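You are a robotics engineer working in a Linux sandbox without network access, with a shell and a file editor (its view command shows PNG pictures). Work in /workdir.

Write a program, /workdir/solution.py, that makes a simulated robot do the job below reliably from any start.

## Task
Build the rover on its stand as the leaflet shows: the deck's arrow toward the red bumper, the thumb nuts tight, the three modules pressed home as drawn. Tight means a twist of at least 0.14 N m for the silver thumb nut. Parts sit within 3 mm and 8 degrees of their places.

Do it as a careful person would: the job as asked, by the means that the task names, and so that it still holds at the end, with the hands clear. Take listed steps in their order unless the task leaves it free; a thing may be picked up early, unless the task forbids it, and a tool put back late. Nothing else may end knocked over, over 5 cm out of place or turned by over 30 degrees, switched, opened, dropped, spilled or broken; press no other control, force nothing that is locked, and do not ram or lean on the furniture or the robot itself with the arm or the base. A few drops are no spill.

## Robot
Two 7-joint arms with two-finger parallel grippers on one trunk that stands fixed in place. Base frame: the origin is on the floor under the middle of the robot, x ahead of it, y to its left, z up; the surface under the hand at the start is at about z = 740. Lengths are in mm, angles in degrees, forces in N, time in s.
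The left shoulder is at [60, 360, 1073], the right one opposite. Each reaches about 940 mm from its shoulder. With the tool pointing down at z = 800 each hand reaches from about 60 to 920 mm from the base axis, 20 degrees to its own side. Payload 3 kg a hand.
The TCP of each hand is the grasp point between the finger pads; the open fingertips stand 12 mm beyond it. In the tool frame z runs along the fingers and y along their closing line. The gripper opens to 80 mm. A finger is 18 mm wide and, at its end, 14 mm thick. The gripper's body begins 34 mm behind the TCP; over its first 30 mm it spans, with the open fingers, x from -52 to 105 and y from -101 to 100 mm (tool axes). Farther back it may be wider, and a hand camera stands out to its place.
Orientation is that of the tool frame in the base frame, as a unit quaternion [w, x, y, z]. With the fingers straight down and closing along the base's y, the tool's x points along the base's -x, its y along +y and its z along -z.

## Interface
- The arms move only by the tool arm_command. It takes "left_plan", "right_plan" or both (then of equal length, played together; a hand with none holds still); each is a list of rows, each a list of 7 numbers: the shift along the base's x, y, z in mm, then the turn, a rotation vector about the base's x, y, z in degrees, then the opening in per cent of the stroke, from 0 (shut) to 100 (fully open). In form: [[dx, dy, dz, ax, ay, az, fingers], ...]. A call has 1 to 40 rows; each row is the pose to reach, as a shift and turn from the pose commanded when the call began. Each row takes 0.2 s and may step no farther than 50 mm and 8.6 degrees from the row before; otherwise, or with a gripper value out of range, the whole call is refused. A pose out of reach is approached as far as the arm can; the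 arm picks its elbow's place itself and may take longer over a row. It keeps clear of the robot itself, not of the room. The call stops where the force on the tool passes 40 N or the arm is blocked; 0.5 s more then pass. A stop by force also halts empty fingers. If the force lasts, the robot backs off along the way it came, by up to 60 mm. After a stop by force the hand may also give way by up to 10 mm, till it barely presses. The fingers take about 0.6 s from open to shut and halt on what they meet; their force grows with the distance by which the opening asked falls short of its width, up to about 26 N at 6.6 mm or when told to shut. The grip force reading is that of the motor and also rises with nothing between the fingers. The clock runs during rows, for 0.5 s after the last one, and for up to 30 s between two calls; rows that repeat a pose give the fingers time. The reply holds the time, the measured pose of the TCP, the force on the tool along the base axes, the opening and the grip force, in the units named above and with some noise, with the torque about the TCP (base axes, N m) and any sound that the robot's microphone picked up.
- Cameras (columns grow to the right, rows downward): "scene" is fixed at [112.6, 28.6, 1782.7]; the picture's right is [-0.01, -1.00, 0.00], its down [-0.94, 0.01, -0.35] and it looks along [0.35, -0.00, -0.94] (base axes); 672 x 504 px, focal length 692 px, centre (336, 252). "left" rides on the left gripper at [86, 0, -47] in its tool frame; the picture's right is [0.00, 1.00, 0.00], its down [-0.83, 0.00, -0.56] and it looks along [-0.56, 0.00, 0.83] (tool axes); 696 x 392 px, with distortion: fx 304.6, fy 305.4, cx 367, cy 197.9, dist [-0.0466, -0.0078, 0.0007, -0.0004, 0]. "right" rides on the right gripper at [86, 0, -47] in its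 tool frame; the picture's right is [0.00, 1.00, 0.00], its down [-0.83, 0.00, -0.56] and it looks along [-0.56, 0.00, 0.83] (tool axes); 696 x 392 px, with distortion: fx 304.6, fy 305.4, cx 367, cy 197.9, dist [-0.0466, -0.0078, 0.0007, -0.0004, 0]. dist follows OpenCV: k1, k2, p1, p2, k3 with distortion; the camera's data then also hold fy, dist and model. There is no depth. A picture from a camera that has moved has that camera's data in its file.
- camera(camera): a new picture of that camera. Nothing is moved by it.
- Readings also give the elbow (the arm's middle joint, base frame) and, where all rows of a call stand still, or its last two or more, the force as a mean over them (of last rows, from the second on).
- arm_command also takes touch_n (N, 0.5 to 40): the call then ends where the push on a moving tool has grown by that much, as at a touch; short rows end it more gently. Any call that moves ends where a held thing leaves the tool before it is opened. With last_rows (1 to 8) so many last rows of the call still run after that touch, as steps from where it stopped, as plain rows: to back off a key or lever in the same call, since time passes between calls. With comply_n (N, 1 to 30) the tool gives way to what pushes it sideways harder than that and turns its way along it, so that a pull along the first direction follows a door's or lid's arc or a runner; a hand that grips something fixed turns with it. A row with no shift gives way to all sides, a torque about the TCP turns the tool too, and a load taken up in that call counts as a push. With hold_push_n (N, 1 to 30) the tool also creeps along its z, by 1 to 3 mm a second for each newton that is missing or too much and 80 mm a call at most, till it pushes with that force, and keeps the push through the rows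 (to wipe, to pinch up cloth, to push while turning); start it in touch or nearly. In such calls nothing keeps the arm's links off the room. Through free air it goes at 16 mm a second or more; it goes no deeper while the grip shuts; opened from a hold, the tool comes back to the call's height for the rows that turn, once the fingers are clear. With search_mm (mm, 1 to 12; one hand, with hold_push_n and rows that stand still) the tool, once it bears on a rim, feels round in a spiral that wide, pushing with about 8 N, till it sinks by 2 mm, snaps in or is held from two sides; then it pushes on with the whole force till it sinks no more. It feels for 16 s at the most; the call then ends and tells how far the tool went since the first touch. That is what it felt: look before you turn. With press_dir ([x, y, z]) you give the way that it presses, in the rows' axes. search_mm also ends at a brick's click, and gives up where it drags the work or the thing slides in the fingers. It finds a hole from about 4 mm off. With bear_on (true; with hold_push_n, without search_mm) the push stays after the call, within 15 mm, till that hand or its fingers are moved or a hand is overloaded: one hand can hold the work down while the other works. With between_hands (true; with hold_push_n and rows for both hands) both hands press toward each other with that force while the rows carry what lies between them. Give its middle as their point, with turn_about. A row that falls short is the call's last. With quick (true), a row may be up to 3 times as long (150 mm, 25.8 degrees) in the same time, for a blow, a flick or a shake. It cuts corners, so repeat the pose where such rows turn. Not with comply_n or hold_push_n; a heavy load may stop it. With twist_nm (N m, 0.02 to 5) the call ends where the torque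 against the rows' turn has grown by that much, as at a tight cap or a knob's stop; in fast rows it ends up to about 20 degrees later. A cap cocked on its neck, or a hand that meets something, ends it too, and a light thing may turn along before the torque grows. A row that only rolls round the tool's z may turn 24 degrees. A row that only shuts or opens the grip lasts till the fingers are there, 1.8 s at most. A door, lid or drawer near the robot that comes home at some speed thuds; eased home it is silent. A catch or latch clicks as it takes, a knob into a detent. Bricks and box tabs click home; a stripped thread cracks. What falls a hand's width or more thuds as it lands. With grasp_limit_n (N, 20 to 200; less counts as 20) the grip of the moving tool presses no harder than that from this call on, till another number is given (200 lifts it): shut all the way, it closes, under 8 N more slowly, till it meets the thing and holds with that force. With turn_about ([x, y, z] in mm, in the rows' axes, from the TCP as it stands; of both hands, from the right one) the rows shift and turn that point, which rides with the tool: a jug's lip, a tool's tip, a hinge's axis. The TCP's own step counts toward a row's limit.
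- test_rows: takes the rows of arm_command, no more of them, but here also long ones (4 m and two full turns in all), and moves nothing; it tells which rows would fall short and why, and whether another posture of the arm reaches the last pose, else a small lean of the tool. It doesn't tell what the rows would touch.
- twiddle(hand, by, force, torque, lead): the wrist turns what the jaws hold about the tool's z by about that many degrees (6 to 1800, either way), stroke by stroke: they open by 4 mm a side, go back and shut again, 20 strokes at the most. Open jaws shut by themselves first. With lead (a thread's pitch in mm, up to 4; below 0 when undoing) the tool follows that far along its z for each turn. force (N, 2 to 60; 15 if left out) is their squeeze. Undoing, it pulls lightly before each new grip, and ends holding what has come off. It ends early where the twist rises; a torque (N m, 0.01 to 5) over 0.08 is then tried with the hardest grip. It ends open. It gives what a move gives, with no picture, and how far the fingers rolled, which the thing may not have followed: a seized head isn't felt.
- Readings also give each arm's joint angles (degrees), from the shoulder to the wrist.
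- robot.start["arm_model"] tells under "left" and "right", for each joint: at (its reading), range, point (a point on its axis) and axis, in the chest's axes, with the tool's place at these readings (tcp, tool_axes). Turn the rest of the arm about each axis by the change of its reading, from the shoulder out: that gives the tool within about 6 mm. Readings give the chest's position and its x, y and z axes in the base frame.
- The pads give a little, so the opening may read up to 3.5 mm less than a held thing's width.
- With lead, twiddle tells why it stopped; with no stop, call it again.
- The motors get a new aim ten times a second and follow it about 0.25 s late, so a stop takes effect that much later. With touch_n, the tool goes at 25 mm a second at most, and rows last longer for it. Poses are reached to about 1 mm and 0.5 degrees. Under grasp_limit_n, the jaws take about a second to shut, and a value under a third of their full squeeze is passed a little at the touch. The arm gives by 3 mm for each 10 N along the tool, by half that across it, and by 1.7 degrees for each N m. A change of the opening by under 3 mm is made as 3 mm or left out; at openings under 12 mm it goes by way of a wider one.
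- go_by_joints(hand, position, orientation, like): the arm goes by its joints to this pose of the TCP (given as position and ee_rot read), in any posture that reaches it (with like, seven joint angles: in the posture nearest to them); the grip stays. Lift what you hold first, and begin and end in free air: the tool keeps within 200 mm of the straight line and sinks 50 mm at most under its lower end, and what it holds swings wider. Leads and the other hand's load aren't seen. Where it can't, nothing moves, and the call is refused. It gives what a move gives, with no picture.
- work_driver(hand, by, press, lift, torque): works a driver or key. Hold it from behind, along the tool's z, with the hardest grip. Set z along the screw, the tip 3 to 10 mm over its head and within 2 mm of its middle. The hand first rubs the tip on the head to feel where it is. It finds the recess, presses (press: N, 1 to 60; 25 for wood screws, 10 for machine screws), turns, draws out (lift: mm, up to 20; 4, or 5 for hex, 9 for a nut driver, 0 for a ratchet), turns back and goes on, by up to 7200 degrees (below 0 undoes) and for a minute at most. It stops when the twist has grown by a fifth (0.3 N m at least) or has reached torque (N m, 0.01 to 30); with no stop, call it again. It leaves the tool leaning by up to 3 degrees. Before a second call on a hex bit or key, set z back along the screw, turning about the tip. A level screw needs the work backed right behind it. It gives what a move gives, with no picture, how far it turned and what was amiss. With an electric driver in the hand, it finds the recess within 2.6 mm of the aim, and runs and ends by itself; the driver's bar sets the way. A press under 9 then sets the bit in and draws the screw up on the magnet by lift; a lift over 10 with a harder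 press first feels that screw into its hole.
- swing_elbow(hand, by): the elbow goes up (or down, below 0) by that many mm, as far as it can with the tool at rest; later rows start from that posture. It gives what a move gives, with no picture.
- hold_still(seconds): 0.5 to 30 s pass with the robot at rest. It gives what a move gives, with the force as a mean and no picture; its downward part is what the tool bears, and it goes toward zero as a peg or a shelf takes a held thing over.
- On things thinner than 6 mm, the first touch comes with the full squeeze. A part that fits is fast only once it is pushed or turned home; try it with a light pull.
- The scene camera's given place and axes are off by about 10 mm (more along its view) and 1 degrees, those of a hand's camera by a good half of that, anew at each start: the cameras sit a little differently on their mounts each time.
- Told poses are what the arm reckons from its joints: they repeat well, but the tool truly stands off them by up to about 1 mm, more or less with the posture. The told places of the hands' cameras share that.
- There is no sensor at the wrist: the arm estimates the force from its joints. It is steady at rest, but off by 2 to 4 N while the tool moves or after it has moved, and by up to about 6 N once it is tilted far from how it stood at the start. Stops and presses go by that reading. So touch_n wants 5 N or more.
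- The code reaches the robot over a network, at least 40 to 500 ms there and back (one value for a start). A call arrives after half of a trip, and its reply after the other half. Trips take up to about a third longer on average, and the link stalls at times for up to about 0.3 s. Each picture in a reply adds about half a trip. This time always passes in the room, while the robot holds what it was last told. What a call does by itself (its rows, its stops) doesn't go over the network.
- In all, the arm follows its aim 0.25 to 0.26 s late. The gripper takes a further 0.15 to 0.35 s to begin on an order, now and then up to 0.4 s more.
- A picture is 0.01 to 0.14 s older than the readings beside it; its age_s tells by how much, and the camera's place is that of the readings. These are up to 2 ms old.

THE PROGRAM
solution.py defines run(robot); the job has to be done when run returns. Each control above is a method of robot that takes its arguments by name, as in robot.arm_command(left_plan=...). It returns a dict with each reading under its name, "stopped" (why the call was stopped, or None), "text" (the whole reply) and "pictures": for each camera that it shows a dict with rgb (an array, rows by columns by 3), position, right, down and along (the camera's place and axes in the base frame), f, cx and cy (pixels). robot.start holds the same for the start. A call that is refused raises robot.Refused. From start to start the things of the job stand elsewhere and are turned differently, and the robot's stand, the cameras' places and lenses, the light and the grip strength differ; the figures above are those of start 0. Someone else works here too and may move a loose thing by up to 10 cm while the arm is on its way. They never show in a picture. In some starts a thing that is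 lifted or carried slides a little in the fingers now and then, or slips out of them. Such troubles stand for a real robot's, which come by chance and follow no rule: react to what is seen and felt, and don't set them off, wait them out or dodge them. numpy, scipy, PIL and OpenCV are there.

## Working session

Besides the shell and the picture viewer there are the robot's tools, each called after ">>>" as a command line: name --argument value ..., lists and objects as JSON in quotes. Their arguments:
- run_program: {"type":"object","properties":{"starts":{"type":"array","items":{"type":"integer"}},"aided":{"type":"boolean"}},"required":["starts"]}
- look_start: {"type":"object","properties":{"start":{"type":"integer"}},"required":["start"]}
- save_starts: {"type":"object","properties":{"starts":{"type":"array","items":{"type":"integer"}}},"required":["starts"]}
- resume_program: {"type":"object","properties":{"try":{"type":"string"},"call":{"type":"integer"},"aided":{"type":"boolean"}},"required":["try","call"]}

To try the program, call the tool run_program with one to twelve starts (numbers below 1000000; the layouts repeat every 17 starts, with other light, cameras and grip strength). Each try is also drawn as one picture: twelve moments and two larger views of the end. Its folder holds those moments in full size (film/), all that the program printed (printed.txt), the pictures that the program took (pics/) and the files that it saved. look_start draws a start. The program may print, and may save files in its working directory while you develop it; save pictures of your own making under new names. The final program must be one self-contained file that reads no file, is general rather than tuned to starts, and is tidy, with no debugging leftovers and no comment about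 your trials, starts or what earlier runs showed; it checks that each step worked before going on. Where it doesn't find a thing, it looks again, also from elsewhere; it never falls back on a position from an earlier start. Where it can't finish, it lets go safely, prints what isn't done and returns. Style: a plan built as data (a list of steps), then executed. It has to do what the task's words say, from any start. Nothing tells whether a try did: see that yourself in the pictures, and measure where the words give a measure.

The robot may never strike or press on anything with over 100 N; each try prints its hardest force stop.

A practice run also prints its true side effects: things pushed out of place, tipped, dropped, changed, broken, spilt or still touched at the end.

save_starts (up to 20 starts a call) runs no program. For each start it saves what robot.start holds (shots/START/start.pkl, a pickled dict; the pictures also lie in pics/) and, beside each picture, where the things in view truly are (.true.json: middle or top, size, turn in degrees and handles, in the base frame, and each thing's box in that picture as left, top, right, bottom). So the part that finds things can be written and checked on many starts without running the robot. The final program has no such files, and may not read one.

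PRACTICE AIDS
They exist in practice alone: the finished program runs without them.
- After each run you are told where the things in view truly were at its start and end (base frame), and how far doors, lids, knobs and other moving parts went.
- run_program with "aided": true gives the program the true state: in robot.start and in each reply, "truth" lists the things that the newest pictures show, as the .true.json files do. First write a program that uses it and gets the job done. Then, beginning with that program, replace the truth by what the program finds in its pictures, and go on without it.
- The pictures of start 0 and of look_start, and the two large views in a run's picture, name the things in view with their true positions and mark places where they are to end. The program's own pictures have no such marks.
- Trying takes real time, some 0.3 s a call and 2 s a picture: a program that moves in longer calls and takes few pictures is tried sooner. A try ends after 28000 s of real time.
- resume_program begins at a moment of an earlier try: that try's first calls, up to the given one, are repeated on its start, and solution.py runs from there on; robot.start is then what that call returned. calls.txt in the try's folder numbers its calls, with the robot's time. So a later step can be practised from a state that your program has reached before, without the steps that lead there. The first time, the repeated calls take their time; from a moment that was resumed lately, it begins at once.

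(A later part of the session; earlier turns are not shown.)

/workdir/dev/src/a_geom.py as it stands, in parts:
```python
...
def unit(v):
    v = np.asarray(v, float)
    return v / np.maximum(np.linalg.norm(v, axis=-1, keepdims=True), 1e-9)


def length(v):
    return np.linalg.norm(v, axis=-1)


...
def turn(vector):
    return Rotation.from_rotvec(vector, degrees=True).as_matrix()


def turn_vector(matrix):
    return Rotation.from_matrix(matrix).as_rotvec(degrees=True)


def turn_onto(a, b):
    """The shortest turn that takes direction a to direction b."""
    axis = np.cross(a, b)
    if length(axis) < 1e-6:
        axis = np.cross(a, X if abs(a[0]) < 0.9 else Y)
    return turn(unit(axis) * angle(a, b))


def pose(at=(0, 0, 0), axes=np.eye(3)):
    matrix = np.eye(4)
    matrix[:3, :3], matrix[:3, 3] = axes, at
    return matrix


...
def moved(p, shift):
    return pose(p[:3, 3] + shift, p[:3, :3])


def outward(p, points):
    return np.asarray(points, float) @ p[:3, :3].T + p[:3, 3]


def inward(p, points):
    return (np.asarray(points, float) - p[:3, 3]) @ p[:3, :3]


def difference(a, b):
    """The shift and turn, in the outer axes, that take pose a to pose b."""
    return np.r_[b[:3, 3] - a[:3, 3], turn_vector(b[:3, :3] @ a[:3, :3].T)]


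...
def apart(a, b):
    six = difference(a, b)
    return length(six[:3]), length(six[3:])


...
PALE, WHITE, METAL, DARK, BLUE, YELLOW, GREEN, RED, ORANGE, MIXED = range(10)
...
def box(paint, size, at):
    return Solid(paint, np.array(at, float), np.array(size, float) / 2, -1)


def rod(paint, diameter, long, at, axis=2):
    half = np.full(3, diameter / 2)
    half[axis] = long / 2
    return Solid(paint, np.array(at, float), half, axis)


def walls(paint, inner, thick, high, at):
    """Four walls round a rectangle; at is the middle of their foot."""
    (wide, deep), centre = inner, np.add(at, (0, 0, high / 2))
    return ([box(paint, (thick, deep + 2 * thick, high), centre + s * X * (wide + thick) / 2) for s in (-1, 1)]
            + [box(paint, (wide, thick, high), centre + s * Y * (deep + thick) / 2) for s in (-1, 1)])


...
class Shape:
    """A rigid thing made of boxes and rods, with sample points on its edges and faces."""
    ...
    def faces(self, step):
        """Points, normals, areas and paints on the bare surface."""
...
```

View /workdir/v/a.jpg

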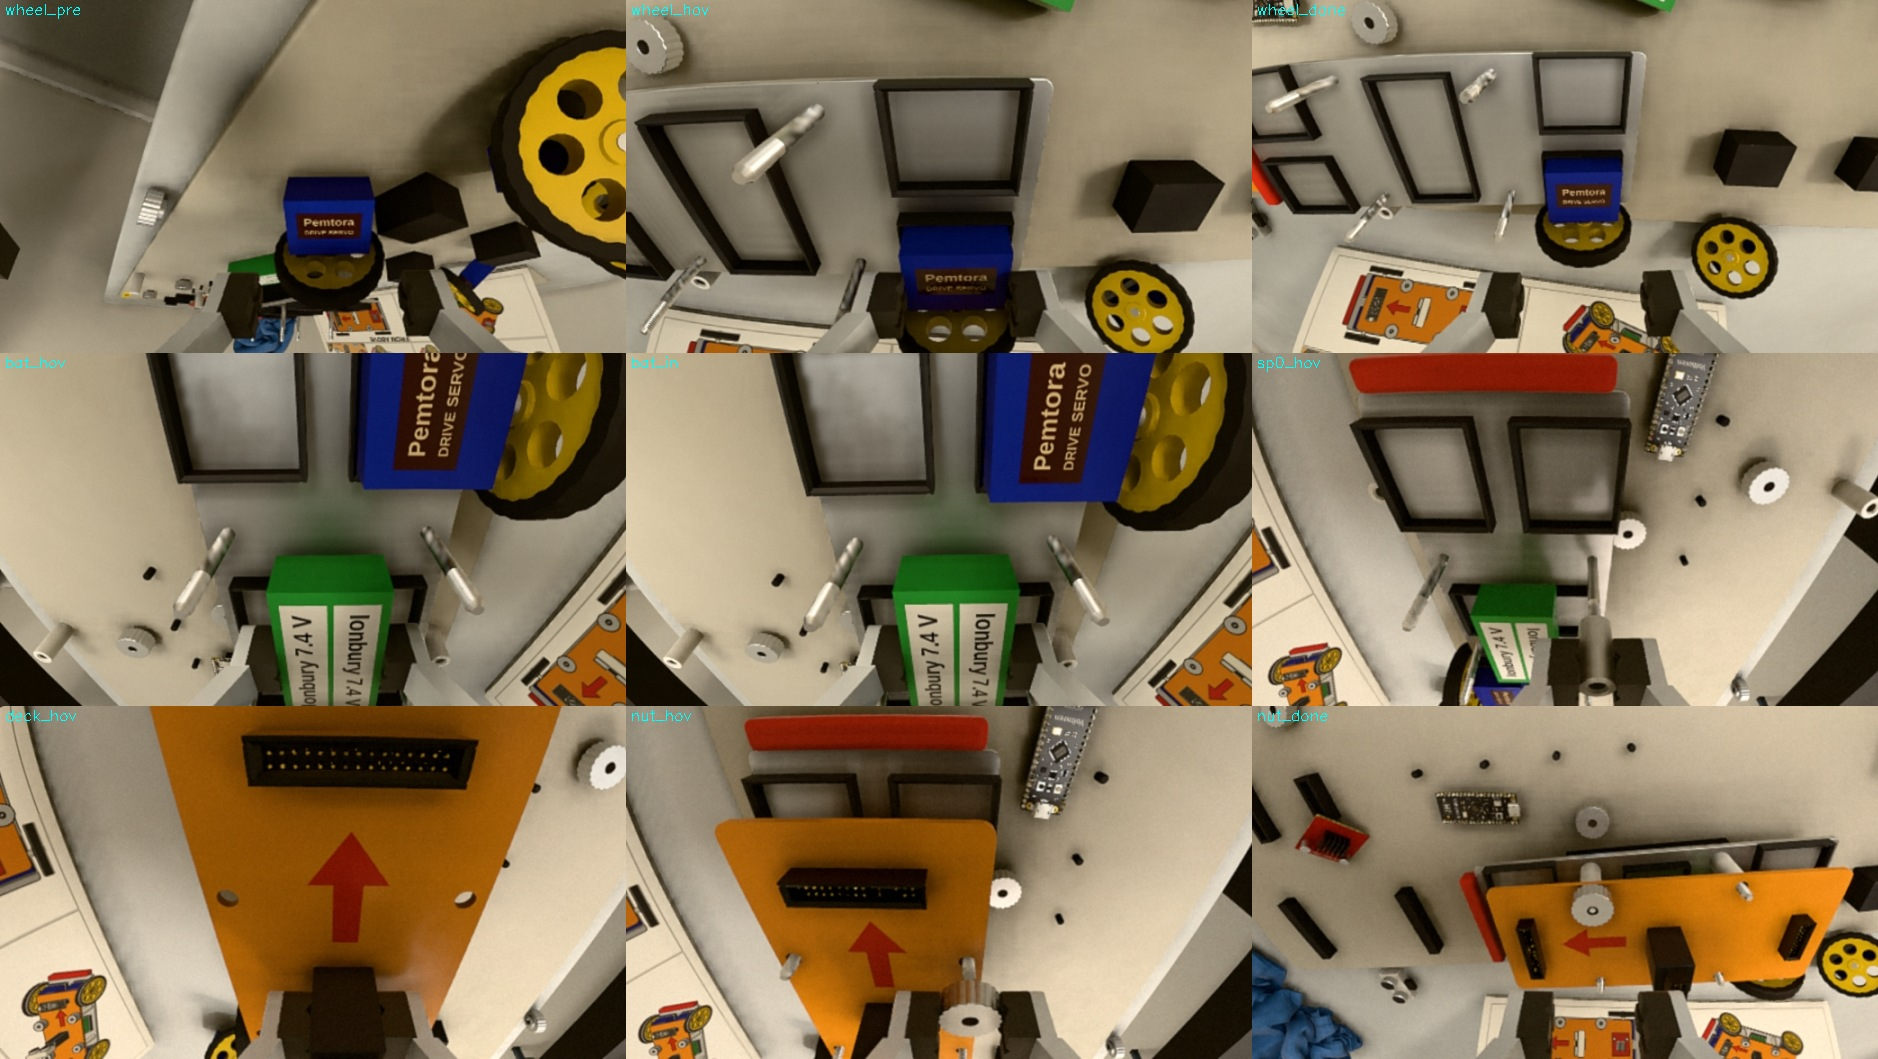

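```bash
cd /workdir
cd dev && cat > src/b_kit.py <<'EOF'


# ---------------------------------------------------------------- the kit
# The kit's frame lies on the table under the middle of the chassis: x toward the bumper, z up.

TABLE_HEIGHT = 740
MAT_TOP, PLATE_TOP, DECK_TOP, STUD_TOP = 8, 42, 69, 81
CORNERS = [(-1, 1), (1, 1), (-1, -1), (1, -1)]
STUDS = [(40 * a, 36 * b) for a, b in CORNERS]
POCKETS = [(84 * a, 26 * b) for a, b in CORNERS]
BLOCKS = [(x, y) for x in (-280, -190) for y in (17.5, -92.5)]
HOLDERS = {"driver": (222, -95, 32), "controller": (285, -95, 47), "sonar": (342, -95, 21.6)}
DECK_ON_RAILS = (255, 20, 23)

BENCH = Shape([box(PALE, (1400, 700, 30), (0, 137, -15)), box(PALE, (780, 280, 8), (0, -55, 4))], step=6)
FIXTURES = Shape(
    [box(PALE, (232, 92, 3), (0, 0, 40.5)), box(DARK, (130, 70, 31), (0, 0, 23.5)),
     box(RED, (10, 79, 9), (120, 0, 42)), box(YELLOW, (85, 14, 0.1), (328, -183, MAT_TOP))]
    + [wall for x, y in POCKETS for wall in walls(DARK, (41.1, 35.1), 2, 6.2, (x, y, PLATE_TOP))]
    + walls(DARK, (37.1, 71.1), 2, 6.2, (0, 0, PLATE_TOP))
    + [rod(METAL, 4.5, 38, (x, y, PLATE_TOP + 19)) for x, y in STUDS]
    + [box(DARK, (35.8, 29.8, 22), (x, y, MAT_TOP + 11)) for x, y in BLOCKS]
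    + [rod(DARK, 4.2, 6, (10 + 45 * k, -100, MAT_TOP + 3)) for k in range(4)]
    + [wall for x, y, long in HOLDERS.values() for wall in walls(DARK, (6.2, long - 6), 3, 10, (x, y, MAT_TOP))],
    step=3)

DRIVE = Shape([box(BLUE, (40, 34, 20), (0, 0, -0.7)), box(MIXED, (30, 16, 0.1), (0, -2, 9.3)),
               rod(DARK, 59.2, 9.6, (0, 28, 0), 1), rod(YELLOW, 49.2, 10, (0, 28, 0), 1)])
BATTERY = Shape([box(GREEN, (36, 70, 19), (0, 0, 0))] + [box(WHITE, (14.1, 60.2, 0.1), (x, 0, 9.5)) for x in (-8, 8)])
SPACER = Shape([rod(WHITE, 12.1, 23.8, (0, 0, 0)), rod(DARK, 5.4, 23.9, (0, 0, 0))], step=1.2)
NUT = Shape([rod(METAL, 21.4, 9, (0, 0, 1.5)), rod(METAL, 12.5, 3, (0, 0, -4.5)), rod(DARK, 5.4, 12.1, (0, 0, 0))],
            step=1.5)
DECK = Shape([box(ORANGE, (199.4, 85.6, 3), (0, 0, -1.5)), box(DARK, (19.5, 21.5, 29.6), (0, 0, 14.8)),
              box(DARK, (9, 18.6, 39), (0, 0, 19.5)), box(DARK, (9, 44, 9), (78, 0, 4.5)),
              box(DARK, (9, 28.8, 9), (-78, 0, 4.5))] + [rod(MIXED, 6, 0.1, (x, y, 0)) for x, y in STUDS], step=3)
DRIVER = Shape([box(RED, (34, 40, 0.1), (0, 0, 0)), box(PALE, (34, 40, 1.5), (0, 0, -0.8)),
                box(RED, (34, 40, 0.1), (0, 0, -1.6)), box(DARK, (5.5, 25, 8), (0, 0, -5.6)),
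                box(DARK, (15.6, 15.6, 9), (0, 3.1, 4.5))] + [rod(METAL, 6, 6.8, (x, -9, 3.4)) for x in (-12.5, 12.5)])
CONTROLLER = Shape([box(DARK, (21, 51, 1.4), (0, 0, -0.7)), box(DARK, (5.5, 40.4, 8), (0, 0, -5.4)),
                    box(METAL, (7.6, 6, 2.6), (0, 24.3, 1.3))])
SONAR = Shape([box(WHITE, (12, 46, 22), (0, 0, 0)), box(DARK, (5.5, 14.6, 8), (0, 0, -15))]
              + [rod(METAL, 16, 6, (9, y, 0), 0) for y in (-13, 13)]
              + [rod(DARK, 13.4, 0.1, (12, y, 0), 0) for y in (-13, 13)])
EOF
cat > src/c_view.py <<'EOF'


# ---------------------------------------------------------------- pictures

def ramp(value, zero, one):
    return np.clip((value - zero) / (one - zero), 0, 1)


def sample(image, uv, smooth=cv2.INTER_LINEAR):
    """Values of an image at a table of pixel places."""
    return cv2.remap(image, uv.astype(np.float32), None, smooth, borderMode=cv2.BORDER_REPLICATE)


class View:
    """A picture of a hand camera, with the camera's pose corrected by that hand's calibration."""

    def __init__(self, picture, side, opening, correction):
        self.rgb, self.side, self.opening = picture["rgb"], side, opening
        self.size = np.array(self.rgb.shape[1::-1])
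        self.focal = np.array([picture["f"], picture.get("fy", picture["f"])])
        self.principal = np.array([picture["cx"], picture["cy"]])
        self.dist = np.array(picture.get("dist", np.zeros(5)), float)
        axes = Rotation.from_matrix(np.c_[picture["right"], picture["down"], picture["along"]])
        self.told = pose(picture["position"], axes.as_matrix())
        self.pose = self.told @ correction

    @property
    def eye(self):
        return self.pose[:3, 3]

    def project(self, points):
        c = inward(self.pose, points)
        depth = np.maximum(c[..., 2], 1)
        x, y = c[..., 0] / depth, c[..., 1] / depth
        k1, k2, p1, p2, k3 = self.dist
        r2 = np.minimum(x * x + y * y, 3.2)
        gain = 1 + r2 * (k1 + r2 * (k2 + r2 * k3)) + np.clip(2 * p1 * y + 2 * p2 * x, -0.1, 0.1)
        return np.stack([x * gain + p2 * r2, y * gain + p1 * r2], -1) * self.focal + self.principal

    def rays(self, uv):
        """Unit rays of pixels, in the camera's axes."""
        matrix = np.r_[np.c_[np.diag(self.focal), self.principal], [Z]]
        flat = cv2.undistortPointsIter(np.array(uv, float).reshape(-1, 1, 2), matrix, self.dist, None, None,
                                       (cv2.TERM_CRITERIA_COUNT, 20, 0)).reshape(-1, 2)
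        return unit(np.c_[flat, np.ones(len(flat))])

    def inside(self, uv, border=5):
        return ((uv > border) & (uv < self.size - 1 - border)).all(-1)

    @cached_property
    def balanced(self):
        """The picture scaled so that its pale parts are the grey of PALE."""
        image = self.rgb.astype(np.float32)
        pixels = image[::4, ::4].reshape(-1, 3)
        bright = pixels.max(1)
        pale = (pixels.min(1) > 0.5 * bright) & (bright > 0.5 * np.percentile(bright, 80))
        return image * (150 / np.median(pixels[pale] if pale.any() else pixels + 1, axis=0))

    @cached_property
    def paints(self):
        """For each paint, how well each pixel agrees with it, from 0 to 1."""
        hue, colour, bright = cv2.split(cv2.cvtColor(cv2.GaussianBlur(self.balanced, (0, 0), 0.7), cv2.COLOR_RGB2HSV))
        vivid = ramp(colour * bright, 18, 36)

        def tint(middle, wide, least):
            return ramp(abs((hue - middle + 180) % 360 - 180), wide + 4, wide - 4) * vivid * ramp(colour, least, least + 0.15)

        maps = {BLUE: tint(238, 28, 0.2), YELLOW: tint(56, 13, 0.4), GREEN: tint(135, 35, 0.25),
                RED: tint(358, 20, 0.3), ORANGE: tint(31, 12, 0.25)}
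        plain = 1 - np.max(list(maps.values()), axis=0)
        maps[DARK] = ramp(bright, 100, 60) * plain
        maps[PALE] = maps[WHITE] = maps[METAL] = plain - maps[DARK]
        maps[MIXED] = np.maximum(1 - maps[PALE], 0.5)
        return np.array([maps[k] for k in sorted(maps)], np.float16)


def nearest(maps, layers, uv):
    """Values of a stack of maps at the nearest pixels."""
    high, wide = maps.shape[1:]
    cols, rows = np.clip(uv[..., 0] + 0.5, 0, wide - 1).astype(int), np.clip(uv[..., 1] + 0.5, 0, high - 1).astype(int)
    return maps.ravel()[(layers * high + rows) * wide + cols].astype(np.float32)


def locate_kit(views):
    """The kit's rough pose, by sliding its pattern of colours over a map of the table, and how well it fits."""
    cell, reach = 4, 460
    xs, ys = np.arange(100 - reach, 950 + reach, cell), np.arange(-600 - reach, 600 + reach, cell)
    grid = np.stack([*np.meshgrid(xs, ys, indexing="ij"), np.zeros((len(xs), len(ys)))], -1)
    tops = [(p + at, n, a, c) for shape, at in ((FIXTURES, 0), (DECK, DECK_ON_RAILS)) for p, n, a, c in [shape.faces(3)]]
    points, normals, areas, paints = (np.concatenate(column) for column in zip(*tops))
    layers = []
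    for paint, low, high in ((ORANGE, 20, 25), (RED, 40, 50), (DARK, 45, 50), (DARK, 15, 31)):
        chosen = (paints == paint) & (normals[:, 2] > 0.5) & (points[:, 2] > low) & (points[:, 2] < high)
        total, count = 0, 1e-3
        for view in views:
            uv = view.project(grid + Z * (TABLE_HEIGHT + points[chosen, 2].mean()))
            total, count = total + view.inside(uv) * nearest(view.paints, paint, uv), count + view.inside(uv)
        seen = (total / count).astype(np.float32)
        contrast = cv2.GaussianBlur(seen, (0, 0), 1.2) - cv2.GaussianBlur(seen, (0, 0), 16 if paint == ORANGE else 6)
        layers.append((contrast, points[chosen], areas[chosen] / areas[chosen].sum()))
    bins = [np.arange(-reach, reach + 2 * cell, cell) - cell / 2] * 2
    best = (-np.inf, None)
    for yaw in range(-180, 180, 3):
        axes = turn(yaw * Z)
        score = sum(cv2.matchTemplate(contrast, np.histogram2d(*(p @ axes.T)[:, :2].T, bins, weights=w)[0].astype(np.float32),
                                      cv2.TM_CCORR) for contrast, p, w in layers)
        i, j = np.unravel_index(score.argmax(), score.shape)
        if score[i, j] > best[0]:
            best = (score[i, j], pose((xs[i] + reach, ys[j] + reach, TABLE_HEIGHT), axes))
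    return best[1], best[0]
EOF
cat > src/f_arm.py <<'EOF'


# ---------------------------------------------------------------- the arms

DOWN = np.diag([-1.0, 1.0, -1.0])
STROKE = 80


def tool_axes(yaw, lean=0):
    """Fingers down; the camera looks toward yaw, and more steeply as lean grows."""
    return turn(yaw * Z) @ turn(lean * Y) @ DOWN


def lean_and_yaw(axes):
    lean = turn_onto(-Z, axes[:, 2])
    flat = lean.T @ axes @ DOWN
    return turn_vector(lean), np.degrees(np.arctan2(flat[1, 0], flat[0, 0]))


def glide(start, end, step=45.0, degrees=7.5, rounds=0):
    """Poses along a straight line; rounds adds whole turns about the vertical."""
    (lean0, yaw0), (lean1, yaw1) = lean_and_yaw(start[:3, :3]), lean_and_yaw(end[:3, :3])
    swing = (yaw1 - yaw0 + 180) % 360 - 180 + 360 * rounds
    shift = end[:3, 3] - start[:3, 3]
    count = int(np.ceil(max(1e-3, length(shift) / step, np.hypot(swing, 1.3 * length(lean1 - lean0)) / degrees)))
    return [pose(start[:3, 3] + s * shift, turn(lean0 + s * (lean1 - lean0)) @ tool_axes(yaw0 + s * swing))
            for s in np.arange(1, count + 1) / count]
EOF
cat > x_survey.py <<'EOF'

import pickle,time
class A:
    def __init__(s,robot,h):
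        s.r=robot; s.h=h; s.read(robot.start); s.aim=s.tool
    def read(s,r):
        s.last=r; s.tool=pose(r[s.h+'_position'],Rotation.from_quat(r[s.h+'_ee_rot'],scalar_first=True).as_matrix())
    def rows(s,ps): return [[*map(float,difference(s.aim,p)),100] for p in ps]
    def go(s,P,hold=1,**k):
        ps=glide(s.aim,P)
        while ps:
            c,ps=ps[:20],ps[20:]
            s.read(s.r.arm_command(**{s.h+'_plan':s.rows(c+[c[-1]]*hold)},**k)); s.aim=c[-1]
            if s.last['stopped'] or apart(s.aim,s.tool)[0]>3:
                print('short',s.h,apart(s.aim,s.tool),s.last['stopped'],s.last[s.h+'_joint angles'],[l for l in s.last['text'].split('\n') if not l.startswith(('left_','right_','chest','time_s'))]); s.aim=s.tool; break
    def snap(s):
        p=s.r.camera(camera=s.h)['pictures'][s.h]; LOG.append(dict(pic=p,hand=s.h,aim=s.aim,read={k:v for k,v in s.last.items() if k!='pictures'})); return View(p,s.h,80,np.eye(4))
LOG=[]
def run(robot):
    t0=time.time()
    arms={h:A(robot,h) for h in ('left','right')}; vs=[]
    for h,s in (('left',1),('right',-1)):
        arms[h].go(pose((500,s*220,1120),tool_axes(0,25)))
    vs=[a.snap() for a in arms.values()]
    t=time.time(); K,sc=locate_kit(vs); print('kit',K[:3,3],turn_vector(K[:3,:3]),sc,time.time()-t)
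    for h,s in (('left',-1),('right',1)):
        a=arms[h]; o=arms['right' if h=='left' else 'left']; o.go(pose((400,s*450,1100),tool_axes(0)))
        for x,y,yaw,lean,d in [(50,-130,0,28,230),(200,-130,0,20,230),(350,-130,0,28,230),(370,70,0,28,240),(220,80,0,32,240),(60,80,0,28,240),(0,40,80,5,240),(150,-110,90,5,220),(280,30,100,5,230),(390,-60,-70,5,230),(250,40,-80,5,230),(120,-100,-70,0,220)]:
            R=K[:3,:3]@tool_axes(90+s*yaw,lean); cam=outward(K,(s*x,y,15))-d*R@np.array([-.5623,0,.8269])
            a.go(pose(cam-R@np.array([86,0,-48.]),R)); a.snap()
    print('survey real',time.time()-t0)
    a=arms['right']; P=pose((450,-200,950),tool_axes(-80)); a.go(P,hold=0); e=[difference(P,a.tool)]
    for i in range(3): a.read(robot.hold_still(seconds=.5)); e.append(difference(P,a.tool))
    for d in ((.5,0,0),(0,.5,0),(0,0,.5)):
        P=moved(P,d); a.go(P,hold=0); e.append(difference(P,a.tool))
    print('settle\n',np.round(e,1))
    t=time.time(); r=robot.test_rows(right_plan=[[100,0,0,0,0,90,100],[200,300,-100,0,0,170,100],[500,300,-100,0,0,170,100]]); print(r,time.time()-t)
    t=time.time(); r=robot.test_rows(right_plan=[[100,0,0,0,0,90,100]]); print(r,time.time()-t)
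    try:
        t=time.time(); ts=a.last['time_s']; r=robot.arm_command(right_plan=[[0,0,0,0,0,23.5*i,100] for i in range(1,14)]); print('roll',r['stopped'],r['time_s']-ts,time.time()-t,r['right_position'],a.last['right_joint angles'],r['right_joint angles'])
    except robot.Refused as ex: print(ex)
    pickle.dump(dict(log=LOG,K=K,model=robot.start['arm_model']),open('survey.pkl','wb'))
EOF
cat src/a_geom.py src/b_kit.py src/c_view.py src/f_arm.py x_survey.py > ../solution.py; cd ..; python3 -c "
from solution import *
for s in (0,3,5):
    d=pickle.load(open(f'shots/{s}/start.pkl','rb')); t=time.time()
    K,sc=locate_kit([View(d['pictures'][h],h,80,np.eye(4)) for h in ('left','right')]); print(K[:3,3],turn_vector(K[:3,:3]),sc,time.time()-t)
"
```

```text
[560. -68. 740.] [  0.   0. -90.] 1.648416 1.9098565578460693
[660.  32. 740.] [  0.   0. -90.] 1.6600506 1.712369680404663
[604. -68. 740.] [  0.   0. -90.] 1.6372092 1.7374510765075684
```

>>> run_program --starts '[17,1,2,3,4,5,6,7,8]' --aided true

```text
start 17: the program ran to its end; ended at 101 s after 66 calls; force stops 0; side effects: none; picture: runs/007_start17/film.png
truly, at the start (base frame, mm): wheel drive middle [543.0, 297.0, 768.0], turned -74.0 degrees; wheel drive middle [450.0, 284.0, 768.0], turned -122.0 degrees; wheel drive middle [660.0, 140.0, 763.0], turned -35.0 degrees; wheel drive middle [426.0, 184.0, 768.0], turned 38.0 degrees; rover battery middle [467.0, 25.0, 757.0], turned -18.0 degrees; deck spacer middle [371.0, -132.0, 760.0], turned -82.0 degrees; deck spacer middle [627.0, -137.0, 760.0], turned -90.0 degrees; deck spacer middle [478.0, -243.0, 760.0], turned -12.0 degrees; deck spacer middle [693.0, -418.0, 752.0], turned 34.0 degrees; rover deck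 middle [578.0, -323.0, 781.0], turned -90.0 degrees; silver thumb nut middle [352.0, 109.0, 750.0], turned 91.0 degrees; silver thumb nut middle [405.0, -285.0, 754.0], turned -3.0 degrees; silver thumb nut middle [427.0, -137.0, 754.0], turned -80.0 degrees; silver thumb nut middle [500.0, -105.0, 754.0], turned 88.0 degrees; motor driver middle [494.0, -294.0, 757.0], turned 31.0 degrees; rover controller middle [483.0, -177.0, 754.0], turned -7.0 degrees
truly, at the end (base frame, mm): wheel drive middle [543.0, 297.0, 768.0], turned -74.0 degrees; wheel drive middle [450.0, 284.0, 768.0], turned -122.0 degrees; wheel drive middle [660.0, 140.0, 763.0], turned -35.0 degrees; wheel drive middle [426.0, 184.0, 768.0], turned 38.0 degrees; rover battery middle [467.0, 25.0, 757.0], turned -18.0 degrees; deck spacer middle [371.0, -132.0, 760.0], turned -82.0 degrees; deck spacer middle [627.0, -137.0, 760.0], turned -90.0 degrees; deck spacer middle [478.0, -243.0, 760.0], turned -12.0 degrees; deck spacer middle [693.0, -418.0, 752.0], turned 34.0 degrees; rover deck middle [578.0, -323.0, 781.0], turned -90.0 degrees; silver thumb nut middle [352.0, 109.0, 750.0], turned 91.0 degrees; silver thumb nut middle [405.0, -285.0, 754.0], turned -3.0 degrees; silver thumb nut middle [427.0, -137.0, 754.0], turned -80.0 degrees; silver thumb nut middle [500.0, -105.0, 754.0], turned 88.0 degrees; motor driver middle [494.0, -294.0, 757.0], turned 31.0 degrees; rover controller middle [483.0, -177.0, 754.0], turned -7.0 degrees
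truth': [{'name': 'wheel drive', 'centre': [543.0, 297.0, 768.0], 'size': [60.0, 50.0, 60.0], 'yaw': -74.0, 'tilt': 26, 'foot_top_z': [731.0, 806.0]}, {'name': 'wheel drive', 'centre': [450.0, 284.0, 768.0], 'size': [60.0, 50.0, 60.0], 'yaw': -122.0, 'tilt': 26, 'foot_top_z': [731.0, 806.0]}, {'name': 'wheel drive', 'centre': [660.0, 140.0, 763.0], 'size': [60.0, 50.0, 60.0], 'yaw': -35.0, 'tilt': 36, 'foot_top_z': [724.0, 802.0]}, {'name': 'wheel drive', 'centre': [426.0, 184.0, 768.0], 'size': [60.0, 50.0, 60.0], 'yaw': 38.0, 'tilt': 26, 'foot_top_z': [731.0, 806.0]}, {'name': 'rover battery', 'centre': [467.0, 25.0, 757.0], 'size': [36.0, 70.0, 19.0], 'yaw': -18.0, 'tilt': 0, 'foot_top_z': [748.0, 767.0]}, {'name': 'deck spacer', 'centre': [371.0, -132.0, 760.0], 'size': [12.0, 12.0, 24.0], 'yaw': -82.0, 'tilt': 0, 'foot_top_z': [748.0, 772.0]}, {'name': 'deck spacer', 'centre': [627.0, -137.0, 760.0], 'size': [12.0, 12.0, 24.0], 'yaw': -90.0, 'tilt': 0, 'foot_top_z': [748.0, 772.0]}, {'name': 'deck spacer', 'centre': [478.0, -243.0, 760.0], 'size': [12.0, 12.0, 24.0], 'yaw': -12.0, 'tilt': 0, 'foot_top_z': [748.0, 772.0]}, {'name': 'deck spacer', 'centre': [693.0, -418.0, 752.0], 'size': [12.0, 12.0, 24.0], 'yaw': 34.0, 'tilt': 0, 'foot_top_z': [740.0, 764.0]}, {'name': 'rover deck', 'centre': [578.0, -323.0, 781.0], 'size': [200.0, 86.0, 42.0], 'yaw': -90.0, 'tilt': 0, 'foot_top_z': [760.0, 802.0]}, {'name': 'silver thumb nut', 'centre': [352.0, 109.0, 750.0], 'size': [22.0, 21.0, 12.0], 'yaw': 91.0, 'tilt': 90, 'foot_top_z': [740.0, 761.0]}, {'name': 'silver thumb nut', 'centre': [405.0, -285.0, 754.0], 'size': [22.0, 21.0, 12.0], 'yaw': -3.0, 'tilt': 0, 'foot_top_z': [748.0, 760.0]}, {'name': 'silver thumb nut', 'centre': [427.0, -137.0, 754.0], 'size': [22.0, 21.0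, 12.0], 'yaw': -80.0, 'tilt': 0, 'foot_top_z': [748.0, 760.0]}, {'name': 'silver thumb nut', 'centre': [500.0, -105.0, 754.0], 'size': [22.0, 21.0, 12.0], 'yaw': 88.0, 'tilt': 0, 'foot_top_z': [748.0, 760.0]}, {'name': 'motor driver', 'centre': [494.0, -294.0, 757.0], 'size': [34.0, 40.0, 19.0], 'yaw': 31.0, 'tilt': 30, 'foot_top_z': [741.0, 774.0]}, {'name': 'rover controller', 'centre': [483.0, -177.0, 754.0], 'size': [21.0, 53.0, 12.0], 'yaw': -7.0, 'tilt': 0, 'foot_top_z': [748.0, 760.0]}], 'pictures': {}} 0.2882108688354492
roll None 4.400000000000006 1.6156725883483887 [450.3, -199.7, 950.4] [14.7, -10.5, 7.8, 150.4, 2.2, 40.1, 100.7] [46.0, -11.4, -24.3, 150.4, -7.1, 40.2, -198.5]

start 1: the program ran to its end; ended at 82 s after 66 calls; force stops 0; side effects: none; picture: runs/007_start1/film.png
truly, at the start (base frame, mm): wheel drive middle [355.0, 272.0, 781.0], turned -90.0 degrees; wheel drive middle [301.0, 444.0, 768.0], turned 50.0 degrees; wheel drive middle [402.0, 384.0, 768.0], turned 32.0 degrees; wheel drive middle [538.0, 383.0, 768.0], turned 176.0 degrees; rover battery middle [369.0, 139.0, 757.0], turned -163.0 degrees; deck spacer middle [273.0, -15.0, 760.0], turned 30.0 degrees; deck spacer middle [404.0, -242.0, 760.0], turned -59.0 degrees; deck spacer middle [400.0, -100.0, 760.0], turned -116.0 degrees; deck spacer middle [393.0, -296.0, 760.0], turned 68.0 degrees; rover deck middle [478.0, -173.0, 781.0], turned -90.0 degrees; silver thumb nut middle [291.0, -69.0, 754.0], turned 15.0 degrees; silver thumb nut middle [257.0, 83.0, 750.0], turned 58.0 degrees; silver thumb nut middle [255.0, 201.0, 748.0], turned 147.0 degrees; silver thumb nut middle [255.0, -233.0, 748.0], turned -150.0 degrees; motor driver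 middle [334.0, -143.0, 758.0], turned -79.0 degrees; rover controller middle [331.0, -7.0, 754.0], turned -24.0 degrees
truly, at the end (base frame, mm): wheel drive middle [355.0, 272.0, 781.0], turned -90.0 degrees; wheel drive middle [301.0, 444.0, 768.0], turned 50.0 degrees; wheel drive middle [402.0, 384.0, 768.0], turned 32.0 degrees; wheel drive middle [538.0, 383.0, 768.0], turned 176.0 degrees; rover battery middle [369.0, 139.0, 757.0], turned -163.0 degrees; deck spacer middle [273.0, -15.0, 760.0], turned 30.0 degrees; deck spacer middle [404.0, -242.0, 760.0], turned -59.0 degrees; deck spacer middle [400.0, -100.0, 760.0], turned -116.0 degrees; deck spacer middle [393.0, -296.0, 760.0], turned 68.0 degrees; rover deck middle [478.0, -173.0, 781.0], turned -90.0 degrees; silver thumb nut middle [291.0, -69.0, 754.0], turned 15.0 degrees; silver thumb nut middle [257.0, 83.0, 750.0], turned 58.0 degrees; silver thumb nut middle [255.0, 201.0, 748.0], turned 147.0 degrees; silver thumb nut middle [255.0, -233.0, 748.0], turned -150.0 degrees; motor driver middle [334.0, -143.0, 758.0], turned -79.0 degrees; rover controller middle [331.0, -7.0, 754.0], turned -24.0 degrees
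top_z': [751.0, 811.0]}, {'name': 'wheel drive', 'centre': [301.0, 444.0, 768.0], 'size': [60.0, 50.0, 60.0], 'yaw': 50.0, 'tilt': 26, 'foot_top_z': [731.0, 806.0]}, {'name': 'wheel drive', 'centre': [402.0, 384.0, 768.0], 'size': [60.0, 50.0, 60.0], 'yaw': 32.0, 'tilt': 26, 'foot_top_z': [731.0, 806.0]}, {'name': 'wheel drive', 'centre': [538.0, 383.0, 768.0], 'size': [60.0, 50.0, 60.0], 'yaw': 176.0, 'tilt': 26, 'foot_top_z': [731.0, 806.0]}, {'name': 'rover battery', 'centre': [369.0, 139.0, 757.0], 'size': [36.0, 70.0, 19.0], 'yaw': -163.0, 'tilt': 0, 'foot_top_z': [748.0, 767.0]}, {'name': 'deck spacer', 'centre': [273.0, -15.0, 760.0], 'size': [12.0, 12.0, 24.0], 'yaw': 30.0, 'tilt': 0, 'foot_top_z': [748.0, 772.0]}, {'name': 'deck spacer', 'centre': [404.0, -242.0, 760.0], 'size': [12.0, 12.0, 24.0], 'yaw': -59.0, 'tilt': 0, 'foot_top_z': [748.0, 772.0]}, {'name': 'deck spacer', 'centre': [400.0, -100.0, 760.0], 'size': [12.0, 12.0, 24.0], 'yaw': -116.0, 'tilt': 0, 'foot_top_z': [748.0, 772.0]}, {'name': 'deck spacer', 'centre': [393.0, -296.0, 760.0], 'size': [12.0, 12.0, 24.0], 'yaw': 68.0, 'tilt': 0, 'foot_top_z': [748.0, 772.0]}, {'name': 'rover deck', 'centre': [478.0, -173.0, 781.0], 'size': [200.0, 86.0, 42.0], 'yaw': -90.0, 'tilt': 0, 'foot_top_z': [760.0, 802.0]}, {'name': 'silver thumb nut', 'centre': [291.0, -69.0, 754.0], 'size': [22.0, 21.0, 12.0], 'yaw': 15.0, 'tilt': 0, 'foot_top_z': [748.0, 760.0]}, {'name': 'silver thumb nut', 'centre': [257.0, 83.0, 750.0], 'size': [22.0, 21.0, 12.0], 'yaw': 58.0, 'tilt': 49, 'foot_top_z': [735.0, 766.0]}, {'name': 'silver thumb nut', 'centre': [255.0, 201.0, 748.0], 'size': [22.0, 21.0, 12.0], 'yaw': 147.0, 'tilt': 21, 'foot_top_z': [737.0, 759.0]}, {'name': 'silver thumb nut', 'centre': [255.0, -233.0, 748.0],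 'size': [22.0, 21.0, 12.0], 'yaw': -150.0, 'tilt': 22, 'foot_top_z': [737.0, 759.0]}, {'name': 'motor driver', 'centre': [334.0, -143.0, 758.0], 'size': [34.0, 40.0, 19.0], 'yaw': -79.0, 'tilt': 3, 'foot_top_z': [747.0, 769.0]}, {'name': 'rover controller', 'centre': [331.0, -7.0, 754.0], 'size': [21.0, 53.0, 12.0], 'yaw': -24.0, 'tilt': 0, 'foot_top_z': [748.0, 760.0]}], 'pictures': {}} 0.07255840301513672
roll stopped in row 10 (right hand): the arm was blocked (forearm on something outside); the commanded pose is now the measured one 3.200000000000003 1.7459285259246826 [450.7, -200.3, 950.2] [62.1, -13.6, -41.0, 150.2, -13.6, 40.9, 112.2] [90.3, -27.0, -69.9, 148.2, -35.7, 47.9, -58.3]

start 2: the program ran to its end; ended at 96 s after 66 calls; force stops 0; side effects: none; picture: runs/007_start2/film.png
truly, at the start (base frame, mm): wheel drive middle [288.0, 222.0, 768.0], turned 58.0 degrees; wheel drive middle [422.0, 310.0, 768.0], turned -11.0 degrees; wheel drive middle [352.0, 413.0, 767.0], turned 21.0 degrees; wheel drive middle [547.0, 230.0, 763.0], turned -90.0 degrees; rover battery middle [294.0, 56.0, 757.0], turned 133.0 degrees; deck spacer middle [271.0, -66.0, 760.0], turned -24.0 degrees; deck spacer middle [377.0, -111.0, 760.0], turned 9.0 degrees; deck spacer middle [581.0, -32.0, 752.0], turned -119.0 degrees; deck spacer middle [384.0, -13.0, 760.0], turned -157.0 degrees; rover deck middle [478.0, -223.0, 781.0], turned -90.0 degrees; silver thumb nut middle [535.0, 22.0, 754.0], turned -54.0 degrees; silver thumb nut middle [251.0, 137.0, 750.0], turned 97.0 degrees; silver thumb nut middle [256.0, -140.0, 750.0], turned 95.0 degrees; silver thumb nut middle [300.0, -231.0, 754.0], turned -26.0 degrees; motor driver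 middle [411.0, -369.0, 750.0], turned 116.0 degrees; rover controller middle [365.0, -218.0, 755.0], turned -144.0 degrees
truly, at the end (base frame, mm): wheel drive middle [288.0, 222.0, 768.0], turned 58.0 degrees; wheel drive middle [422.0, 310.0, 768.0], turned -11.0 degrees; wheel drive middle [352.0, 413.0, 767.0], turned 21.0 degrees; wheel drive middle [547.0, 230.0, 763.0], turned -90.0 degrees; rover battery middle [294.0, 56.0, 757.0], turned 133.0 degrees; deck spacer middle [271.0, -66.0, 760.0], turned -24.0 degrees; deck spacer middle [377.0, -111.0, 760.0], turned 9.0 degrees; deck spacer middle [581.0, -32.0, 752.0], turned -119.0 degrees; deck spacer middle [384.0, -13.0, 760.0], turned -157.0 degrees; rover deck middle [478.0, -223.0, 781.0], turned -90.0 degrees; silver thumb nut middle [535.0, 22.0, 754.0], turned -54.0 degrees; silver thumb nut middle [251.0, 137.0, 750.0], turned 97.0 degrees; silver thumb nut middle [256.0, -140.0, 750.0], turned 95.0 degrees; silver thumb nut middle [300.0, -231.0, 754.0], turned -26.0 degrees; motor driver middle [411.0, -369.0, 750.0], turned 116.0 degrees; rover controller middle [365.0, -218.0, 755.0], turned -144.0 degrees
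'truth': [{'name': 'wheel drive', 'centre': [288.0, 222.0, 768.0], 'size': [60.0, 50.0, 60.0], 'yaw': 58.0, 'tilt': 26, 'foot_top_z': [731.0, 806.0]}, {'name': 'wheel drive', 'centre': [422.0, 310.0, 768.0], 'size': [60.0, 50.0, 60.0], 'yaw': -11.0, 'tilt': 26, 'foot_top_z': [731.0, 806.0]}, {'name': 'wheel drive', 'centre': [352.0, 413.0, 767.0], 'size': [60.0, 50.0, 60.0], 'yaw': 21.0, 'tilt': 33, 'foot_top_z': [723.0, 811.0]}, {'name': 'wheel drive', 'centre': [547.0, 230.0, 763.0], 'size': [60.0, 50.0, 60.0], 'yaw': -90.0, 'tilt': 37, 'foot_top_z': [724.0, 802.0]}, {'name': 'rover battery', 'centre': [294.0, 56.0, 757.0], 'size': [36.0, 70.0, 19.0], 'yaw': 133.0, 'tilt': 0, 'foot_top_z': [748.0, 767.0]}, {'name': 'deck spacer', 'centre': [271.0, -66.0, 760.0], 'size': [12.0, 12.0, 24.0], 'yaw': -24.0, 'tilt': 0, 'foot_top_z': [748.0, 772.0]}, {'name': 'deck spacer', 'centre': [377.0, -111.0, 760.0], 'size': [12.0, 12.0, 24.0], 'yaw': 9.0, 'tilt': 0, 'foot_top_z': [748.0, 772.0]}, {'name': 'deck spacer', 'centre': [581.0, -32.0, 752.0], 'size': [12.0, 12.0, 24.0], 'yaw': -119.0, 'tilt': 0, 'foot_top_z': [740.0, 764.0]}, {'name': 'deck spacer', 'centre': [384.0, -13.0, 760.0], 'size': [12.0, 12.0, 24.0], 'yaw': -157.0, 'tilt': 0, 'foot_top_z': [748.0, 772.0]}, {'name': 'rover deck', 'centre': [478.0, -223.0, 781.0], 'size': [200.0, 86.0, 42.0], 'yaw': -90.0, 'tilt': 0, 'foot_top_z': [760.0, 802.0]}, {'name': 'silver thumb nut', 'centre': [535.0, 22.0, 754.0], 'size': [22.0, 21.0, 12.0], 'yaw': -54.0, 'tilt': 0, 'foot_top_z': [748.0, 760.0]}, {'name': 'silver thumb nut', 'centre': [251.0, 137.0, 750.0], 'size': [22.0, 21.0, 12.0], 'yaw': 97.0, 'tilt': 90, 'foot_top_z': [737.0, 764.0]}, {'name': 'silver thumb nut', 'centre': [256.0, -140.0, 750.0], 'size': [22.0, 21.0, 12.0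], 'yaw': 95.0, 'tilt': 47, 'foot_top_z': [738.0, 761.0]}, {'name': 'silver thumb nut', 'centre': [300.0, -231.0, 754.0], 'size': [22.0, 21.0, 12.0], 'yaw': -26.0, 'tilt': 0, 'foot_top_z': [748.0, 760.0]}, {'name': 'motor driver', 'centre': [411.0, -369.0, 750.0], 'size': [34.0, 40.0, 19.0], 'yaw': 116.0, 'tilt': 0, 'foot_top_z': [740.0, 759.0]}, {'name': 'rover controller', 'centre': [365.0, -218.0, 755.0], 'size': [21.0, 53.0, 12.0], 'yaw': -144.0, 'tilt': 2, 'foot_top_z': [748.0, 762.0]}], 'pictures': {}} 0.15354132652282715
roll None 3.8999999999999915 1.5991013050079346 [450.3, -199.8, 950.3] [-3.2, -11.5, 26.2, 150.3, 7.9, 40.4, 96.7] [28.6, -10.5, -6.4, 150.5, -1.9, 40.0, -202.1]

start 3: the program ran to its end; ended at 87 s after 66 calls; force stops 0; side effects: none; picture: runs/007_start3/film.png
truly, at the start (base frame, mm): wheel drive middle [555.0, 222.0, 781.0], turned -91.0 degrees; wheel drive middle [536.0, 398.0, 768.0], turned -26.0 degrees; wheel drive middle [616.0, 205.0, 773.0], turned 145.0 degrees; wheel drive middle [650.0, 357.0, 768.0], turned -161.0 degrees; rover battery middle [749.0, 265.0, 757.0], turned 57.0 degrees; deck spacer middle [468.0, 168.0, 760.0], turned -83.0 degrees; deck spacer middle [531.0, -244.0, 760.0], turned 66.0 degrees; deck spacer middle [546.0, -298.0, 760.0], turned 132.0 degrees; deck spacer middle [756.0, -20.0, 746.0], turned -84.0 degrees; rover deck middle [678.0, -223.0, 781.0], turned -90.0 degrees; silver thumb nut middle [594.0, 5.0, 754.0], turned -16.0 degrees; silver thumb nut middle [555.0, -2.0, 754.0], turned -9.0 degrees; silver thumb nut middle [451.0, -309.0, 750.0], turned -88.0 degrees; silver thumb nut middle [465.0, 92.0, 754.0], turned 42.0 degrees; motor driver middle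 [740.0, -85.0, 758.0], turned 109.0 degrees; rover controller middle [536.0, -413.0, 746.0], turned 118.0 degrees
truly, at the end (base frame, mm): wheel drive middle [555.0, 222.0, 781.0], turned -91.0 degrees; wheel drive middle [536.0, 398.0, 768.0], turned -26.0 degrees; wheel drive middle [616.0, 205.0, 773.0], turned 145.0 degrees; wheel drive middle [650.0, 357.0, 768.0], turned -161.0 degrees; rover battery middle [749.0, 265.0, 757.0], turned 57.0 degrees; deck spacer middle [468.0, 168.0, 760.0], turned -83.0 degrees; deck spacer middle [531.0, -244.0, 760.0], turned 66.0 degrees; deck spacer middle [546.0, -298.0, 760.0], turned 132.0 degrees; deck spacer middle [756.0, -20.0, 746.0], turned -84.0 degrees; rover deck middle [678.0, -223.0, 781.0], turned -90.0 degrees; silver thumb nut middle [594.0, 5.0, 754.0], turned -16.0 degrees; silver thumb nut middle [555.0, -2.0, 754.0], turned -9.0 degrees; silver thumb nut middle [451.0, -309.0, 750.0], turned -88.0 degrees; silver thumb nut middle [465.0, 92.0, 754.0], turned 42.0 degrees; motor driver middle [740.0, -85.0, 758.0], turned 109.0 degrees; rover controller middle [536.0, -413.0, 746.0], turned 118.0 degrees
 'truth': [{'name': 'wheel drive', 'centre': [555.0, 222.0, 781.0], 'size': [60.0, 50.0, 60.0], 'yaw': -91.0, 'tilt': 0, 'foot_top_z': [751.0, 811.0]}, {'name': 'wheel drive', 'centre': [536.0, 398.0, 768.0], 'size': [60.0, 50.0, 60.0], 'yaw': -26.0, 'tilt': 26, 'foot_top_z': [731.0, 806.0]}, {'name': 'wheel drive', 'centre': [616.0, 205.0, 773.0], 'size': [60.0, 50.0, 60.0], 'yaw': 145.0, 'tilt': 90, 'foot_top_z': [738.0, 809.0]}, {'name': 'wheel drive', 'centre': [650.0, 357.0, 768.0], 'size': [60.0, 50.0, 60.0], 'yaw': -161.0, 'tilt': 26, 'foot_top_z': [731.0, 806.0]}, {'name': 'rover battery',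 'centre': [749.0, 265.0, 757.0], 'size': [36.0, 70.0, 19.0], 'yaw': 57.0, 'tilt': 11, 'foot_top_z': [740.0, 773.0]}, {'name': 'deck spacer', 'centre': [468.0, 168.0, 760.0], 'size': [12.0, 12.0, 24.0], 'yaw': -83.0, 'tilt': 0, 'foot_top_z': [748.0, 772.0]}, {'name': 'deck spacer', 'centre': [531.0, -244.0, 760.0], 'size': [12.0, 12.0, 24.0], 'yaw': 66.0, 'tilt': 0, 'foot_top_z': [748.0, 772.0]}, {'name': 'deck spacer', 'centre': [546.0, -298.0, 760.0], 'size': [12.0, 12.0, 24.0], 'yaw': 132.0, 'tilt': 0, 'foot_top_z': [748.0, 772.0]}, {'name': 'deck spacer', 'centre': [756.0, -20.0, 746.0], 'size': [12.0, 12.0, 24.0], 'yaw': -84.0, 'tilt': 90, 'foot_top_z': [737.0, 754.0]}, {'name': 'rover deck', 'centre': [678.0, -223.0, 781.0], 'size': [200.0, 86.0, 42.0], 'yaw': -90.0, 'tilt': 0, 'foot_top_z': [760.0, 802.0]}, {'name': 'silver thumb nut', 'centre': [594.0, 5.0, 754.0], 'size': [22.0, 21.0, 12.0], 'yaw': -16.0, 'tilt': 0, 'foot_top_z': [748.0, 760.0]}, {'name': 'silver thumb nut', 'centre': [555.0, -2.0, 754.0], 'size': [22.0, 21.0, 12.0], 'yaw': -9.0, 'tilt': 0, 'foot_top_z': [748.0, 760.0]}, {'name': 'silver thumb nut', 'centre': [451.0, -309.0, 750.0], 'size': [22.0, 21.0, 12.0], 'yaw': -88.0, 'tilt': 90, 'foot_top_z': [740.0, 761.0]}, {'name': 'silver thumb nut', 'centre': [465.0, 92.0, 754.0], 'size': [22.0, 21.0, 12.0], 'yaw': 42.0, 'tilt': 0, 'foot_top_z': [748.0, 760.0]}, {'name': 'motor driver', 'centre': [740.0, -85.0, 758.0], 'size': [34.0, 40.0, 19.0], 'yaw': 109.0, 'tilt': 0, 'foot_top_z': [748.0, 767.0]}, {'name': 'rover controller', 'centre': [536.0, -413.0, 746.0], 'size': [21.0, 53.0, 12.0], 'yaw': 118.0, 'tilt': 0, 'foot_top_z': [740.0, 752.0]}], 'pictures': {}} 0.13181209564208984
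roll None 3.700000000000003 1.539231777191162 [450.8, -198.9, 950.5] [27.4, -10.3, -5.1, 150.3, -1.5, 40.1, 103.6] [61.2, -13.2, -39.9, 150.0, -12.9, 41.0, -193.8]

start 4: the program ran to its end; ended at 102 s after 66 calls; force stops 0; side effects: none; picture: runs/007_start4/film.png
truly, at the start (base frame, mm): wheel drive middle [365.0, 252.0, 768.0], turned -5.0 degrees; wheel drive middle [339.0, 338.0, 768.0], turned 81.0 degrees; wheel drive middle [617.0, 409.0, 763.0], turned -69.0 degrees; wheel drive middle [535.0, 313.0, 771.0], turned 76.0 degrees; rover battery middle [409.0, 128.0, 757.0], turned -46.0 degrees; deck spacer middle [359.0, -20.0, 760.0], turned 176.0 degrees; deck spacer middle [426.0, -169.0, 760.0], turned 53.0 degrees; deck spacer middle [605.0, -27.0, 746.0], turned 93.0 degrees; deck spacer middle [389.0, -186.0, 760.0], turned -161.0 degrees; rover deck middle [528.0, -173.0, 781.0], turned -90.0 degrees; silver thumb nut middle [307.0, 106.0, 750.0], turned -90.0 degrees; silver thumb nut middle [302.0, -19.0, 750.0], turned -90.0 degrees; silver thumb nut middle [306.0, -103.0, 749.0], turned -92.0 degrees; silver thumb nut middle [342.0, -233.0, 754.0], turned -131.0 degrees; motor driver middle [408.0, -237.0, 757.0], turned -60.0 degrees; rover controller middle [388.0, -373.0, 746.0], turned 176.0 degrees
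truly, at the end (base frame, mm): wheel drive middle [365.0, 252.0, 768.0], turned -5.0 degrees; wheel drive middle [339.0, 338.0, 768.0], turned 81.0 degrees; wheel drive middle [617.0, 409.0, 763.0], turned -69.0 degrees; wheel drive middle [535.0, 313.0, 771.0], turned 76.0 degrees; rover battery middle [409.0, 128.0, 757.0], turned -46.0 degrees; deck spacer middle [359.0, -20.0, 760.0], turned 176.0 degrees; deck spacer middle [426.0, -169.0, 760.0], turned 53.0 degrees; deck spacer middle [605.0, -27.0, 746.0], turned 93.0 degrees; deck spacer middle [389.0, -186.0, 760.0], turned -161.0 degrees; rover deck middle [528.0, -173.0, 781.0], turned -90.0 degrees; silver thumb nut middle [307.0, 106.0, 750.0], turned -90.0 degrees; silver thumb nut middle [302.0, -19.0, 750.0], turned -90.0 degrees; silver thumb nut middle [306.0, -103.0, 749.0], turned -92.0 degrees; silver thumb nut middle [342.0, -233.0, 754.0], turned -131.0 degrees; motor driver middle [408.0, -237.0, 757.0], turned -60.0 degrees; rover controller middle [388.0, -373.0, 746.0], turned 176.0 degrees
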